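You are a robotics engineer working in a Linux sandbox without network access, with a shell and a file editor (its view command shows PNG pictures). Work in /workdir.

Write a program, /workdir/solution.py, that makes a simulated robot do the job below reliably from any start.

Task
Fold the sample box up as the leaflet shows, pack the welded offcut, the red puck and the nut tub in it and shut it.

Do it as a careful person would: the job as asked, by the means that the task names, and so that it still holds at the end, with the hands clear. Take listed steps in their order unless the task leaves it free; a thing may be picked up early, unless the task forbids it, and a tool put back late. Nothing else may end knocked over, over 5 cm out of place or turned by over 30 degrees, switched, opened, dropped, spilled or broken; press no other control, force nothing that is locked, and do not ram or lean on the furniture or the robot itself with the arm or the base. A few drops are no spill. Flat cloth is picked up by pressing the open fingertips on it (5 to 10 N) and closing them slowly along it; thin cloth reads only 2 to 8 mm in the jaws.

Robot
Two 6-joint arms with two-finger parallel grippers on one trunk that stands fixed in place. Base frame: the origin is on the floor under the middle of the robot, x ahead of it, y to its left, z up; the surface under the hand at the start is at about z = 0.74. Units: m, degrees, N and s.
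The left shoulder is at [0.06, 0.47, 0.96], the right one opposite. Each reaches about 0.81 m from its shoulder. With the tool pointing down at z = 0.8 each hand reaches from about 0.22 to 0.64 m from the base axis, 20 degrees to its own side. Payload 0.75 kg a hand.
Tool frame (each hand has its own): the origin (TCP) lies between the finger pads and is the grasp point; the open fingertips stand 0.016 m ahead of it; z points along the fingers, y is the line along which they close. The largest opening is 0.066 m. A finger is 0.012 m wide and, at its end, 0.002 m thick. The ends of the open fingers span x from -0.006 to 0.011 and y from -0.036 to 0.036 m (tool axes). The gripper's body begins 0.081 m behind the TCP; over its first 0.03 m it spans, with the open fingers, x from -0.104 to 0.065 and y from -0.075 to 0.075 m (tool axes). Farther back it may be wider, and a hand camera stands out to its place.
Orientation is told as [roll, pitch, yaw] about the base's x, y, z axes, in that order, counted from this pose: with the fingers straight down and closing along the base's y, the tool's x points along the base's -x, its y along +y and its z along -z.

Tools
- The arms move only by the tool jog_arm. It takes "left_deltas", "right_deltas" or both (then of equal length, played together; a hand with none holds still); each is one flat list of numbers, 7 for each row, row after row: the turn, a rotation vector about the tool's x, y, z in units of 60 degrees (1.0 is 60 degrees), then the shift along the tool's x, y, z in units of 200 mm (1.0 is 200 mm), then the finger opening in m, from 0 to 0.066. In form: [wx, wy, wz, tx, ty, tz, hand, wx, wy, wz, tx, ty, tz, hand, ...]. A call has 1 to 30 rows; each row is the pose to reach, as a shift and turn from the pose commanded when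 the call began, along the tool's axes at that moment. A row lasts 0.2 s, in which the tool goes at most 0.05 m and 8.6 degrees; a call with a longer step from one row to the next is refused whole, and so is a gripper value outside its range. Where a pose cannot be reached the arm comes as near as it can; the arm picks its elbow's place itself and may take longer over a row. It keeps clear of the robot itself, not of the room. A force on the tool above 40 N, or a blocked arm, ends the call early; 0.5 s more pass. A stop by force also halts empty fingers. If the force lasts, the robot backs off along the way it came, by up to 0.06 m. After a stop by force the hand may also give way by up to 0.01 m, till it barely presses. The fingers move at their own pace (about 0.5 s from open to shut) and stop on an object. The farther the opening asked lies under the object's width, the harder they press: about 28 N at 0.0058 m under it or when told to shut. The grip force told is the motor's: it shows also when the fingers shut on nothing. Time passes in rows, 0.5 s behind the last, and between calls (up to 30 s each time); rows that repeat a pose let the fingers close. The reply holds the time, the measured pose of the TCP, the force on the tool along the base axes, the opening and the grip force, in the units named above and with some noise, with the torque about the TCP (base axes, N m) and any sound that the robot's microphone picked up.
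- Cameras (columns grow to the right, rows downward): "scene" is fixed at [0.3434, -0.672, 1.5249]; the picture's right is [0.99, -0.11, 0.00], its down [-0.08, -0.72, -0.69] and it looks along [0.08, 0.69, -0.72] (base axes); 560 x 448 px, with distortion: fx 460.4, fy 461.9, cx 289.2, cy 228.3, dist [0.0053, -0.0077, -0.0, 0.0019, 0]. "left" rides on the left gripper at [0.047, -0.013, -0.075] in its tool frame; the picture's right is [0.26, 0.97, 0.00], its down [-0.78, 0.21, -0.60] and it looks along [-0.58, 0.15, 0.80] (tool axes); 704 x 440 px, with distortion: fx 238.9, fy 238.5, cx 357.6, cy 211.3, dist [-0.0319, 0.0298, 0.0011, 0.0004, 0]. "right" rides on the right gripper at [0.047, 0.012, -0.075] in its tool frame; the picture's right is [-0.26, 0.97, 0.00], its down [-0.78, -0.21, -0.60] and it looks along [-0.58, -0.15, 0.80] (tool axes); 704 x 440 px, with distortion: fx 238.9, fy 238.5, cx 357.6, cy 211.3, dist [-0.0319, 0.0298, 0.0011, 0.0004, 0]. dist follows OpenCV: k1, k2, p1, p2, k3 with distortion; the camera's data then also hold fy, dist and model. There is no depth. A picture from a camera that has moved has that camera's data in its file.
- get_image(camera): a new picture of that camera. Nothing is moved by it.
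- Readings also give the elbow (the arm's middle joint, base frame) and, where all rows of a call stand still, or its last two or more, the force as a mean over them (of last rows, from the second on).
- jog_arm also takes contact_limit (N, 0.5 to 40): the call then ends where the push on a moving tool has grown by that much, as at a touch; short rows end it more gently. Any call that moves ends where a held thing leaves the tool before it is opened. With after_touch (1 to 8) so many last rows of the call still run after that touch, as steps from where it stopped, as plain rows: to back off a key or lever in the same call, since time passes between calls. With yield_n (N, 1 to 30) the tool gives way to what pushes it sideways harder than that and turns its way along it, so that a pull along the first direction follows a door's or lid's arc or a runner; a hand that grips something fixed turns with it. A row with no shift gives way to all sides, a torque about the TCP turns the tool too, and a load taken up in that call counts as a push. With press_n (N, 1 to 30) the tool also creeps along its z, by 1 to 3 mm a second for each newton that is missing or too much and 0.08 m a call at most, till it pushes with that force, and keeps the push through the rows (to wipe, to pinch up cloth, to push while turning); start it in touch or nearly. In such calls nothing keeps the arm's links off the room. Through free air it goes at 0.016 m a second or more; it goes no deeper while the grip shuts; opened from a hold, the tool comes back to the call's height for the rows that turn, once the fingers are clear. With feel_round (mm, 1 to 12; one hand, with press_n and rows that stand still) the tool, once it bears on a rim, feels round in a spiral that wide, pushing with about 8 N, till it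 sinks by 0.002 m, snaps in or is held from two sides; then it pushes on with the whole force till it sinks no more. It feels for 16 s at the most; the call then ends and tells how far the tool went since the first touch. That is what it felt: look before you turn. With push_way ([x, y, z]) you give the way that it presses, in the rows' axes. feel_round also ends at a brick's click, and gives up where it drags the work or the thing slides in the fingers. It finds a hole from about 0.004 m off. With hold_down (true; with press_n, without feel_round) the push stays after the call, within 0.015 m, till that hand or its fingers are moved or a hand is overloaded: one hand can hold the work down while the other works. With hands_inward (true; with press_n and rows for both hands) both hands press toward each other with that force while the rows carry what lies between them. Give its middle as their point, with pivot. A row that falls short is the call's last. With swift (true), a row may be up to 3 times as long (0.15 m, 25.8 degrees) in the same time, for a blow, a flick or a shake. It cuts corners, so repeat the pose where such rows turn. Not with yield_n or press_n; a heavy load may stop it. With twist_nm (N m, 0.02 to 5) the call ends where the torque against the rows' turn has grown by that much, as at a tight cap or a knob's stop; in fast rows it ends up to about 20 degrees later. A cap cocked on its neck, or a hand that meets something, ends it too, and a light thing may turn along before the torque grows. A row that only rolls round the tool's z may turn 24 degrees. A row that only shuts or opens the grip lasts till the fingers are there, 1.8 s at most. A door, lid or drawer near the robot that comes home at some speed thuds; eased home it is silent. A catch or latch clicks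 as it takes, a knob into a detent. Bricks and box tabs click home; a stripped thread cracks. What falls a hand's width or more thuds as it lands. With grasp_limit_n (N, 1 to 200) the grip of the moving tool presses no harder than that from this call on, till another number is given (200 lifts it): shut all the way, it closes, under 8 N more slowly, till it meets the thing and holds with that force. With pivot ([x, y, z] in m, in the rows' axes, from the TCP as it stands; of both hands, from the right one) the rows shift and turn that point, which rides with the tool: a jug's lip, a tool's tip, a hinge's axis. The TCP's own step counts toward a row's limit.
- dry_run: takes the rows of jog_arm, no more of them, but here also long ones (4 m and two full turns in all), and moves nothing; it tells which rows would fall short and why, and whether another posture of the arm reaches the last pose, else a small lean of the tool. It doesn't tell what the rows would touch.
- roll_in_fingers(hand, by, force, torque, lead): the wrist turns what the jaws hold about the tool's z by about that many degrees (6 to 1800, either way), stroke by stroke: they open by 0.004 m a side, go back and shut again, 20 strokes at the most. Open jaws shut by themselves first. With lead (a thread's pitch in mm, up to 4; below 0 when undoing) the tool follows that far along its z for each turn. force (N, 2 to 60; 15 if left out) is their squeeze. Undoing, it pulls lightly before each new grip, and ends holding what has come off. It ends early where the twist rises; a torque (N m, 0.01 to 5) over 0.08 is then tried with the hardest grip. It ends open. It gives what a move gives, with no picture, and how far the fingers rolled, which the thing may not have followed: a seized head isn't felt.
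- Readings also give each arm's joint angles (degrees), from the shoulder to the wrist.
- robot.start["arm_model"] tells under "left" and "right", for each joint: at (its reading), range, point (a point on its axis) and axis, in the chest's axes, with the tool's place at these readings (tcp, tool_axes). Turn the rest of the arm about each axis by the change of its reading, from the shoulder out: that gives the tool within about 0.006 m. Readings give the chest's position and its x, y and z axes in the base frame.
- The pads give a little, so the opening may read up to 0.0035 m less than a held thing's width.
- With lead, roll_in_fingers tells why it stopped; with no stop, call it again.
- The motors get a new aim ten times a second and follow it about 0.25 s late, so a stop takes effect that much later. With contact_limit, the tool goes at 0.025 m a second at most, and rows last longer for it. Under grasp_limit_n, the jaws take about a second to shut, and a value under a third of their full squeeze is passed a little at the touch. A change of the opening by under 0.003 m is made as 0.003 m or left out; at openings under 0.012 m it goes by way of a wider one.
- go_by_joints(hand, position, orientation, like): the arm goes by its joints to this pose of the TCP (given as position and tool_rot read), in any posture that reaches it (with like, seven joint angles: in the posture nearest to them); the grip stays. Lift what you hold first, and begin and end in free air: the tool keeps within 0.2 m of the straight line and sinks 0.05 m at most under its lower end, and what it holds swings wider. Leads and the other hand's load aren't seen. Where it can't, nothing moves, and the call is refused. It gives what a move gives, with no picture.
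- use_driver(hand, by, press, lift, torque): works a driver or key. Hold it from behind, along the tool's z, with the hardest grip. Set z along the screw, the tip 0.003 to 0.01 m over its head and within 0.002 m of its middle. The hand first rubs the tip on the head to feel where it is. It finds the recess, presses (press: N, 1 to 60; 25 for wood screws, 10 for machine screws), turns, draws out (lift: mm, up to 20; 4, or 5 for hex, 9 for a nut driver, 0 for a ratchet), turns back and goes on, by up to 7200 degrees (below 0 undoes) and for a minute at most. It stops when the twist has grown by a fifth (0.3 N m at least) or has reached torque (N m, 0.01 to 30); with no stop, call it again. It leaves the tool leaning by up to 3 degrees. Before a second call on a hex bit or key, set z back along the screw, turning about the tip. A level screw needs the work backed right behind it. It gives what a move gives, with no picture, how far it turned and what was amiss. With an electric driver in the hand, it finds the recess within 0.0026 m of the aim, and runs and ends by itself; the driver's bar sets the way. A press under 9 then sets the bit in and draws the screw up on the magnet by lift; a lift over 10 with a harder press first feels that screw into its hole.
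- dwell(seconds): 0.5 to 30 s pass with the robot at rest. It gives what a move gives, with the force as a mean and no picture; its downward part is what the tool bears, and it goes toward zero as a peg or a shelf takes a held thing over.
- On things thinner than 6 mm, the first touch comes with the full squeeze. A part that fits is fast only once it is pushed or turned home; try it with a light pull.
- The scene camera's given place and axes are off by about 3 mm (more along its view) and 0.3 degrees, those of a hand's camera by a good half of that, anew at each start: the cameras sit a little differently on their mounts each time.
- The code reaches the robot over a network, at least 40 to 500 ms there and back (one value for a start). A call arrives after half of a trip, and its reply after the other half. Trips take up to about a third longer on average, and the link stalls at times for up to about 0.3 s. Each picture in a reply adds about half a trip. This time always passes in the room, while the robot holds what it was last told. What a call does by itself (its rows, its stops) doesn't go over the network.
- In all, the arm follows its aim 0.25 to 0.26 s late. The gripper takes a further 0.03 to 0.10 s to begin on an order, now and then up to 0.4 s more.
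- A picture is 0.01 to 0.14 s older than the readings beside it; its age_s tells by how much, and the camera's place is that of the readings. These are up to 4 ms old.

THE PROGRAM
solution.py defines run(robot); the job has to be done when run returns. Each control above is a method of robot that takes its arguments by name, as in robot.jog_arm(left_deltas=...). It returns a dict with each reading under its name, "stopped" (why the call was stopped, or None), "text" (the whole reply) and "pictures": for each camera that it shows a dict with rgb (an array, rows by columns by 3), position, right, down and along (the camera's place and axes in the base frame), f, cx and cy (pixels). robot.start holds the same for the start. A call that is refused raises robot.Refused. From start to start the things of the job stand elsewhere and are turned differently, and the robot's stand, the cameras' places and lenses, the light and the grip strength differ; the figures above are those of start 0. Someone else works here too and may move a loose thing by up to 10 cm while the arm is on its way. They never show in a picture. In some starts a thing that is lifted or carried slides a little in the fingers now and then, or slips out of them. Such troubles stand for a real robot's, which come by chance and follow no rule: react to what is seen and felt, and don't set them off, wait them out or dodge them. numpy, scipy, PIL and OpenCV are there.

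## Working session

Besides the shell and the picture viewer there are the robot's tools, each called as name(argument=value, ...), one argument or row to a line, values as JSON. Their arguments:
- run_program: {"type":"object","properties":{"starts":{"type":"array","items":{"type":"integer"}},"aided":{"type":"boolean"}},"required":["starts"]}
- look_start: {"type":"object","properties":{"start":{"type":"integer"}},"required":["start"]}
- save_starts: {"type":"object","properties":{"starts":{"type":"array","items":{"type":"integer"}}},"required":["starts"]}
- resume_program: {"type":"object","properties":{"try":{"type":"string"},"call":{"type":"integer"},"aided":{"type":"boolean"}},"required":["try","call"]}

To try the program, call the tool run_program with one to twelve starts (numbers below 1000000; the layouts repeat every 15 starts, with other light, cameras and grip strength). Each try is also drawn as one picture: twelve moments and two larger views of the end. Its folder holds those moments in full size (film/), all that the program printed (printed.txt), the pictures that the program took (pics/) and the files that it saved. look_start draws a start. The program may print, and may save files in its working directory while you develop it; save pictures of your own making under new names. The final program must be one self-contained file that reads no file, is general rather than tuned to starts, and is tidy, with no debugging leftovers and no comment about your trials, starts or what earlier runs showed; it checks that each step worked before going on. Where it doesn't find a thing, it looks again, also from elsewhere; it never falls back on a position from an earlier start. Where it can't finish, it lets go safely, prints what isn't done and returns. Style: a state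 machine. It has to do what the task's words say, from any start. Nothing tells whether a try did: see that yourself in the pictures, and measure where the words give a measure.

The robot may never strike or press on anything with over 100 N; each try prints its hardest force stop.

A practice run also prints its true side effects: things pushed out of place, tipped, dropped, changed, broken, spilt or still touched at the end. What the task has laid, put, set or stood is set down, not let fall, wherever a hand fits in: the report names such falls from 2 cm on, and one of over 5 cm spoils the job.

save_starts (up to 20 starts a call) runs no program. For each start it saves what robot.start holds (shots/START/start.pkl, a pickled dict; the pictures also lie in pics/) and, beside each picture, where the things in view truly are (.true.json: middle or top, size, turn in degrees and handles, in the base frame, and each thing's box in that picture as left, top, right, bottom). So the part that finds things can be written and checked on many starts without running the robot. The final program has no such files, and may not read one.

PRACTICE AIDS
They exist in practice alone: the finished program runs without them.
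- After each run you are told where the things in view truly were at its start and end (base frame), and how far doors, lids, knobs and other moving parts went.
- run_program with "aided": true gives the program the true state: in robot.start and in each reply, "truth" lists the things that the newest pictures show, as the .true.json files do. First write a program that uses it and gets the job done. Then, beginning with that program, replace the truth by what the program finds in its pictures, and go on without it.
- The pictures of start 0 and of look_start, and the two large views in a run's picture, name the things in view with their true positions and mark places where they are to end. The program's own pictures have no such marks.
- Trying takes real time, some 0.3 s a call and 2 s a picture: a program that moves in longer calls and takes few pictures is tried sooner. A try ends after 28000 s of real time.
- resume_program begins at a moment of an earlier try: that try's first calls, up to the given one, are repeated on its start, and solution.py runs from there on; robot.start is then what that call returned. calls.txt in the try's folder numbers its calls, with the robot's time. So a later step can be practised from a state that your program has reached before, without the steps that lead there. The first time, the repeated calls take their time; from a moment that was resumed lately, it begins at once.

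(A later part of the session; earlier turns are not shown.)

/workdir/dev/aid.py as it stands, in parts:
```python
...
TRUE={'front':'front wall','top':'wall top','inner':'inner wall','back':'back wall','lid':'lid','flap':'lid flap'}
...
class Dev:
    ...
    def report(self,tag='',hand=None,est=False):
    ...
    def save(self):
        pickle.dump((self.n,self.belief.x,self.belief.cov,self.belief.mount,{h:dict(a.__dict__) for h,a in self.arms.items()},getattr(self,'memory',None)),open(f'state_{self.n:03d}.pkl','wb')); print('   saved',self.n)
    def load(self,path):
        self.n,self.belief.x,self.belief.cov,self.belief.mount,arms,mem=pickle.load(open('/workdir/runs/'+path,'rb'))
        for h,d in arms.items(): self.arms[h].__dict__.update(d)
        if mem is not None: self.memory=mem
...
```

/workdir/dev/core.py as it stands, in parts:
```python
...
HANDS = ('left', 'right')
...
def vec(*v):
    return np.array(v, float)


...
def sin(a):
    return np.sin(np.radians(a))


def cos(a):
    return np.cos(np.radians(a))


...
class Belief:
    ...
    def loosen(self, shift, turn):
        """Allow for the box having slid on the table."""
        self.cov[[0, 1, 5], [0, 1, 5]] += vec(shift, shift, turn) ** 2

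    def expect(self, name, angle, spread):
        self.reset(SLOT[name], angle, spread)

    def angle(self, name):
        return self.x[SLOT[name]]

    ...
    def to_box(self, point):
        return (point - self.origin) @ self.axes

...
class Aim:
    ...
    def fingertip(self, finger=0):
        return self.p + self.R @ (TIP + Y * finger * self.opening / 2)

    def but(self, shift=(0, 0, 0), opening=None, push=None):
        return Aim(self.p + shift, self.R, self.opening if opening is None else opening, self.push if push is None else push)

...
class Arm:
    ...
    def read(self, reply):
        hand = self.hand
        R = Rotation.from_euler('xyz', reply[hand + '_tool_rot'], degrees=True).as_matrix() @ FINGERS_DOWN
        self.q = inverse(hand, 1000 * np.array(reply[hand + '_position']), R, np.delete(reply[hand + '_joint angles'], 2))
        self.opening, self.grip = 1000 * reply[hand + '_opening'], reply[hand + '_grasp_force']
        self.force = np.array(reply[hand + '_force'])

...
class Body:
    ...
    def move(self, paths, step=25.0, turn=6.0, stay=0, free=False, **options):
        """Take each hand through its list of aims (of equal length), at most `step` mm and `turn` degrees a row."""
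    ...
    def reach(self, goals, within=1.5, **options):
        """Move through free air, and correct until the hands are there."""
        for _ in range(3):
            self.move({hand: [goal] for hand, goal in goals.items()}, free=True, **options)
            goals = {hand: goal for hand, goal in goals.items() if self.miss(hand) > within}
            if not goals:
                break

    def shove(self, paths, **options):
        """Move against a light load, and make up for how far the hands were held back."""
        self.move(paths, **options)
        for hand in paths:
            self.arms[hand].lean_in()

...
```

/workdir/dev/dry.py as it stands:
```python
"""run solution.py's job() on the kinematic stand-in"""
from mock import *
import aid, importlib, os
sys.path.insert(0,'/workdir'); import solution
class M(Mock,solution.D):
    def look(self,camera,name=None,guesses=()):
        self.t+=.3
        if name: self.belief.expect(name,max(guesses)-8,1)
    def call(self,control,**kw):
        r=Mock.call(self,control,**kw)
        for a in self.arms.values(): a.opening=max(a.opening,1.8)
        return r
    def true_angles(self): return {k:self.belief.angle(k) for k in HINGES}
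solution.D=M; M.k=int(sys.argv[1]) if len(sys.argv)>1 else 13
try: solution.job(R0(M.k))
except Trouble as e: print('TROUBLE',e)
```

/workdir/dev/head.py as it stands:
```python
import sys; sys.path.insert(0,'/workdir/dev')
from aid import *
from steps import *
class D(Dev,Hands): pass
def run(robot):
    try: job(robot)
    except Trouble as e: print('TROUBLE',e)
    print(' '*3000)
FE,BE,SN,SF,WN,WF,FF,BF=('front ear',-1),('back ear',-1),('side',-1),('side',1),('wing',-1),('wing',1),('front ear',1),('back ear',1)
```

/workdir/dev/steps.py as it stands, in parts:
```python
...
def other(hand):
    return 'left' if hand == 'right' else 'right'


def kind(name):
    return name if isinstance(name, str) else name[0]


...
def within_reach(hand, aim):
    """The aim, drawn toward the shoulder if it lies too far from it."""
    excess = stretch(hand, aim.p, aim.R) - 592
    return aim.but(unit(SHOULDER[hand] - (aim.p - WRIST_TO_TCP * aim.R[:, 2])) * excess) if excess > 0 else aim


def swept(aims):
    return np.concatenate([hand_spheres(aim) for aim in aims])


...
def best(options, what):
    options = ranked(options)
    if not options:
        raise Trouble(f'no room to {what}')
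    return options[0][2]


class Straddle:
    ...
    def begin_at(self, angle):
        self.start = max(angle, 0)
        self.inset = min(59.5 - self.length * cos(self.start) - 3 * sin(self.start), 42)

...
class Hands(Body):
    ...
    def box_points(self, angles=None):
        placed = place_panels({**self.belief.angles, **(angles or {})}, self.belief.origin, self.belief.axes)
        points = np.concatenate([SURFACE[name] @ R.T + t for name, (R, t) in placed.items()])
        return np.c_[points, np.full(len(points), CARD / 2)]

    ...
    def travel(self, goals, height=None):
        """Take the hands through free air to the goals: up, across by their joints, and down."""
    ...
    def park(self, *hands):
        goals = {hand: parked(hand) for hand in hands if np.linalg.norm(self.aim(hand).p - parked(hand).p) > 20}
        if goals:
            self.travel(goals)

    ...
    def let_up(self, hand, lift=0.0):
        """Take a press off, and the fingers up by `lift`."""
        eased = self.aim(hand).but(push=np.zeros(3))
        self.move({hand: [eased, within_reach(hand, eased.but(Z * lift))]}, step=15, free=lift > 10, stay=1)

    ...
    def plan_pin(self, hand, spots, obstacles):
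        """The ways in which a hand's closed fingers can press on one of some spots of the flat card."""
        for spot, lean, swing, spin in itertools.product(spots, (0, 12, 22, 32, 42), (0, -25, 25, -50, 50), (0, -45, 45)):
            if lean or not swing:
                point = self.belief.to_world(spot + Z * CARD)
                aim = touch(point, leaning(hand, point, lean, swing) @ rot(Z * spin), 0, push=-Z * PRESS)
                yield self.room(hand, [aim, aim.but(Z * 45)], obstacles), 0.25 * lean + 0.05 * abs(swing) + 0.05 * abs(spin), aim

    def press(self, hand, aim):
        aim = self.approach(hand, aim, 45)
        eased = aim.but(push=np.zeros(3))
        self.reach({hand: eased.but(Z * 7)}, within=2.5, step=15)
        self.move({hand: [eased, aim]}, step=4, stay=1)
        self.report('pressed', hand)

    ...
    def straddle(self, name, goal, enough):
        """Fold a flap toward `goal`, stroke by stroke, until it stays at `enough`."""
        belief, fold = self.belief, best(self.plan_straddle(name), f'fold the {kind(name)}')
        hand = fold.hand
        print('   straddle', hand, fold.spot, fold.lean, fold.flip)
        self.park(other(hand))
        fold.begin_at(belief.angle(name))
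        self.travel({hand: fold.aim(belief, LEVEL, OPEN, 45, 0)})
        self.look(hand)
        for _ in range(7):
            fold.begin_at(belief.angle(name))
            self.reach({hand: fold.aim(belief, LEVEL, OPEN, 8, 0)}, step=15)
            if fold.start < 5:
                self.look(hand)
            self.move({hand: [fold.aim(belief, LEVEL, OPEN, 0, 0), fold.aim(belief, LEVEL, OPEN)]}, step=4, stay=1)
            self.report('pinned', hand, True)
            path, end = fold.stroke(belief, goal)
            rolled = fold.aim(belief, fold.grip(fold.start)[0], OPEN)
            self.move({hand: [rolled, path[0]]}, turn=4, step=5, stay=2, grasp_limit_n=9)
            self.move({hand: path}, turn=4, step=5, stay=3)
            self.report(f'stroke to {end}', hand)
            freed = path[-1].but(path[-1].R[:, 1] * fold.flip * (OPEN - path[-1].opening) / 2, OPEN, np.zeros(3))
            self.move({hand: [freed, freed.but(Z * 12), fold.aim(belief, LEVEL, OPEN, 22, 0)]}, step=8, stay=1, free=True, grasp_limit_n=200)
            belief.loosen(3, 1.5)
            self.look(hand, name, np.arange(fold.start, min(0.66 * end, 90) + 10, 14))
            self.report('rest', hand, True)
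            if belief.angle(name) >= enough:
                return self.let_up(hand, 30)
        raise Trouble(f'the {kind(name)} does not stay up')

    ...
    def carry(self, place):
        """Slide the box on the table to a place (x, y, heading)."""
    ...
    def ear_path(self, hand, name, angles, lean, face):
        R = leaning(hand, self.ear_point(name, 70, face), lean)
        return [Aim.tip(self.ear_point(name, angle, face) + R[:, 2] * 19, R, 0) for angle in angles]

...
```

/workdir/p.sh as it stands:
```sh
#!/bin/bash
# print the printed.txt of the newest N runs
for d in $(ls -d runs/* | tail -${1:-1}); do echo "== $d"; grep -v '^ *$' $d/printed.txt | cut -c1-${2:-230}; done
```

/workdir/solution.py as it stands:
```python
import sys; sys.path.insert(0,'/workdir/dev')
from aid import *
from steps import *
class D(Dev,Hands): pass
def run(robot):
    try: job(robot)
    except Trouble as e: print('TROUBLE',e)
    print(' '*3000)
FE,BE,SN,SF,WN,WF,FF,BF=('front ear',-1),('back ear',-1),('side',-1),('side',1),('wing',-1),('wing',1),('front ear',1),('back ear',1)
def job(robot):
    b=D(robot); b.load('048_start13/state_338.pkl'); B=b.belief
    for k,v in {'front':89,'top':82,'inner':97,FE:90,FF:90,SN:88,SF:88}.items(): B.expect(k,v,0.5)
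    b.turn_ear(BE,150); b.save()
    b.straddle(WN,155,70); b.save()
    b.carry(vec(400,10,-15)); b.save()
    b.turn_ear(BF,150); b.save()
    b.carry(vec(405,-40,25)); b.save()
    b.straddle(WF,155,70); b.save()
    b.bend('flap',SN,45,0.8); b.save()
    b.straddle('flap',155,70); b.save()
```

```bash
cd /workdir; ./p.sh 1 170
```

```text
== runs/049_start13
   ear ('back ear', -1) right [-84.   -0.    8.4] [-0.   5.  -8.7] lean 18
[343] pinched: front=89 top=82 inner=97 S+=88 S-=88 FE-=89 W-=9 box[413  14 742   9] |r e[1 1 0] o1.9 F[-8 -8  3]
[347] beside ear: |l e[-1  0  0] o0.0 F[ 1 -3  5]
[348] pushed: BE-=48 |l e[-4 -4  1] o0.0 F[-7 10  3]
[349] pushed: BE-=96 |l e[3 2 0] o0.0 F[-5 11  4]
[350] pushed: BE-=140 |l e[4 2 0] o0.0 F[-5 12  3]
[355] ear: BE-=70
   saved 355
   straddle left [-79.5 160.    0. ] 0 -1
[360] pinned: W+=8 |l e[-1  1 -1] o65.8 F[-3  4 16]
[362] stroke to 78: W-=74 |l e[-3  1 -1] o45.6 F[-13  17  26]
[364] rest: W-=36 |l e[ 0 -1  0] o65.9 F[  6 -11  -6]
[366] pinned: |l e[ 1  2 -1] o66.0 F[ 0  2 14]
[368] stroke to 155: W-=91 |l e[-1  1 -1] o35.6 F[ 1 -2 16]
[370] rest: W-=77 box[418  16 742  10] |l e[0 2 0] o65.8 F[ 2 -2 -8]
   saved 371
[376] pinched: |l e[-1 -1  3] o1.8 F[-6 14  4]
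[380] carried: box[401  10 742 -15] |l e[ 1 -1  6] o58.1 F[ 1  0 -9]
   saved 380
   ear ('back ear', 1) right [84.  -0.   8.4] [-0.   5.  -8.7] lean 30
[387] pinched: FE+=89 |r e[-1  0 -2] o1.9 F[7 9 1]
[391] beside ear: |l e[1 0 1] o0.0 F[ 2 -1  4]
[392] pushed: BE+=24 |l e[6 3 7] o0.0 F[16 -6 -6]
[393] pushed: BE+=94 |l e[3 2 4] o0.0 F[-10   7   4]
[394] pushed: BE+=152 |l e[-6 -4 -7] o0.0 F[-12   9   4]
[399] ear: BE+=77 box[395  10 741 -15]
   saved 399
[404] pinched: BE-=46 |l e[ 1  0 -1] o1.9 F[ 4 -3  4]
[408] carried: BE-=54(69) box[409 -43 742  26] |l e[ 1 -2  5] o58.1 F[ 1 -2 -8]
   saved 408
   straddle left [ 79.5 160.    0. ] 0 1
[412] pinned: BE-=54(70) |l e[ 1  0 -1] o65.4 F[-2  6 14]
[414] stroke to 79: W+=67 |l e[6 0 0] o42.8 F[ 2  2 13]
[416] rest: W+=34(39) BE-=54(70) |l e[ 1 -2  1] o66.0 F[-5 13  3]
[420] pinned: W+=34(39) BE-=54(70) |l e[-1  0 -1] o66.0 F[ 3 -7 13]
[422] stroke to 155: W+=90 |l e[2 2 0] o32.9 F[-2  7 13]
[424] rest: W+=76 BE-=54(70) |l e[ 0 -3  3] o66.0 F[ 0 -2 -8]
   saved 425
   bend flap right [-84.8 -35.    6.5] [ 2.1  0.  -9.8] pin [ 40. 211.   3.] [  0.   0. -10.] 30.64116169227659
[430] pinched: box[405 -44 755  26] |r e[-1 -1 -1] o1.9 F[-11  -6   5]
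[434] pressed: box[405 -43 742  26] |l e[ 1 -1  0] o0.0 F[-1  6 16]
[435] swung: back=-5 flap=18 box[401 -36 800  26] |r e[-1 -1 -2] o3.5 F[  2   1 -11] |l e[ 1 -1 -1] o0.0 F[ 0  3 16]
[436] swung: flap=36 box[390 -13 853  26] |r e[ 0 -5 -4] o3.4 F[-14 -13  -1] |l e[ 1 -1 -1] o0.0 F[ 0  3 15]
[437] swung: back=-9 lid=-3 flap=49 box[380  10 884  26] |r e[ 1 -7 -3] o3.2 F[-17 -19  -2] |l e[ 1 -1 -1] o0.0 F[ 0  3 15]
[443] bent: back=1 lid=-1 flap=10 BE-=54(70) box[406 -44 741  26]
   saved 443
   straddle left [  0. 204.   0.] 0 -1
[448] pinned: BE-=54(70) |l e[-1  0 -1] o66.0 F[-1  4 14]
[450] stroke to 79: flap=78 |l e[0 1 0] o45.7 F[-4 23 26]
[452] rest: flap=38(16) BE-=54(70) |l e[ 0 -1  0] o66.0 F[  3 -13  -7]
[456] pinned: flap=38(16) BE-=54(70) |l e[-1  1  0] o65.9 F[ 0  2 15]
[458] stroke to 155: flap=164 |l e[ 0  1 -1] o12.5 F[ 0 -2 22]
[460] rest: flap=86 BE-=54(70) box[410 -51 742  26] |l e[-1  1  0] o65.6 F[  2 -13  -7]
   saved 461
```

```bash
cd /workdir
python3 - <<'E'
s=open('dev/steps.py').read()
s=s.replace("self.inset = min(59.5 - self.length * cos(self.start) - 3 * sin(self.start), 42)","self.inset = min(59.5 - self.length * cos(self.start) - 3 * sin(self.start), max(self.length + 3, 30))")
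s=s.replace("""self.move({hand: [rolled, path[0]]}, turn=4, step=5, stay=2, grasp_limit_n=9)
            self.move({hand: path}, turn=4, step=5, stay=3)""","""self.move({hand: [rolled, path[0]]}, turn=4, step=5, stay=2, grasp_limit_n=9)
            self.move({hand: path}, turn=4, step=5, stay=3, grasp_limit_n=9 if end < 100 else 22)""")
s=s.replace("np.arange(fold.start, min(0.66 * end, 90) + 10, 14)","np.arange(fold.start, max(0.5 * end, fold.start) + 12, 11)")
s+='''
    def plan_tuck(self, name, start, end):
        obstacles = self.box_points()
        options = []
        for hand in HANDS:
            for lean in range(0, 45, 6):
                path = self.ear_path(hand, name, np.linspace(start, end, 4), lean, -1)
                own = self.room(hand, path, obstacles)
                if own > 0:
                    spots = [vec(x * name[1], -22, 0) for x in (-50, 0, 45)]
                    options += [(min(own, room), cost + 0.5 * lean, (hand, lean, pin))
                                for room, cost, pin in self.plan_pin(other(hand), spots, np.r_[obstacles, swept(path)])]
        return options

    def tuck_ear(self, name, end):
        belief = self.belief
        start = belief.angle(name) - 22
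        hand, lean, pin = best(self.plan_tuck(name, start, end), f'turn the {kind(name)}')
        print('   tuck', name, hand, lean, belief.to_box(pin.fingertip()), pin.R[:, 2] @ belief.axes * 10)
        self.park(hand)
        self.press(other(hand), pin)
        self.travel({hand: self.ear_path(hand, name, [start], lean, -1)[0].but(Z * 40)})
        self.look(hand)
        self.reach({hand: self.ear_path(hand, name, [start], lean, -1)[0]}, within=3, step=15)
        for part in np.array_split(np.linspace(start, end, 13)[1:], 3):
            self.shove({hand: self.ear_path(hand, name, part, lean, -1)}, step=8)
            self.report('pushed', hand)
        self.move({hand: self.ear_path(hand, name, [end], lean, -1)}, stay=1)
        self.report('pushed', hand)
        back = self.ear_path(hand, name, [end - 50], lean, -1)[0]
        self.move({hand: [back, within_reach(hand, back.but(Z * 45))]}, step=12, free=True)
        self.let_up(other(hand), 50)
        belief.expect(name, 82, 10)
        belief.loosen(3, 2)
        self.look(hand)
        self.report('ear', None, True)
'''
open('dev/steps.py','w').write(s)
E
cat dev/head.py > solution.py; cat >> solution.py <<'E'
def job(robot):
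    b=D(robot); b.load('049_start13/state_461.pkl'); B=b.belief
    B.expect(BE,54,3)
    b.straddle(WF,174,80); b.save()
    b.carry(vec(410,0,0)); b.save()
    b.straddle(WN,174,80); b.save()
    b.tuck_ear(BE,180); b.save()
    b.tuck_ear(BF,180); b.save()
E
cd dev; python3 dry.py 2>&1 | tail -20
```

```text
   straddle left [ 79.5 160.    0. ] 0 1
  t 22 n 468
  t 39 n 475
   straddle left [-79.5 160.    0. ] -10 1
  t 64 n 483
   tuck ('back ear', -1) left 12 [ 50.  -22.    4.8] [-0.5  3.7 -9.3]
  t 93 n 495
   tuck ('back ear', 1) left 12 [-50.  -22.    4.1] [ 1.8  1.1 -9.8]
  t 119 n 507
```

```bash
cd /workdir; ls; wc -l dev/*.py solution.py
```

```text
dev
p.sh
pics
runs
shots
solution.py
start0
v
    71 dev/aid.py
    23 dev/ba.py
    55 dev/ba2.py
    95 dev/bot.py
    26 dev/cam.py
   711 dev/core.py
    16 dev/dry.py
    52 dev/fing.py
    18 dev/fing2.py
    40 dev/flat.py
     9 dev/head.py
    26 dev/kin.py
    13 dev/lg.py
    71 dev/lib.py
    27 dev/m1.py
    34 dev/m2.py
     8 dev/m3.py
    11 dev/m4.py
    10 dev/m5.py
    38 dev/mock.py
    10 dev/mont.py
    31 dev/roll.py
   428 dev/steps.py
   236 dev/steps_old.py
     9 dev/t1.py
    11 dev/t2.py
    22 dev/t3.py
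    16 dev/t4.py
    17 solution.py
  2134 total
```

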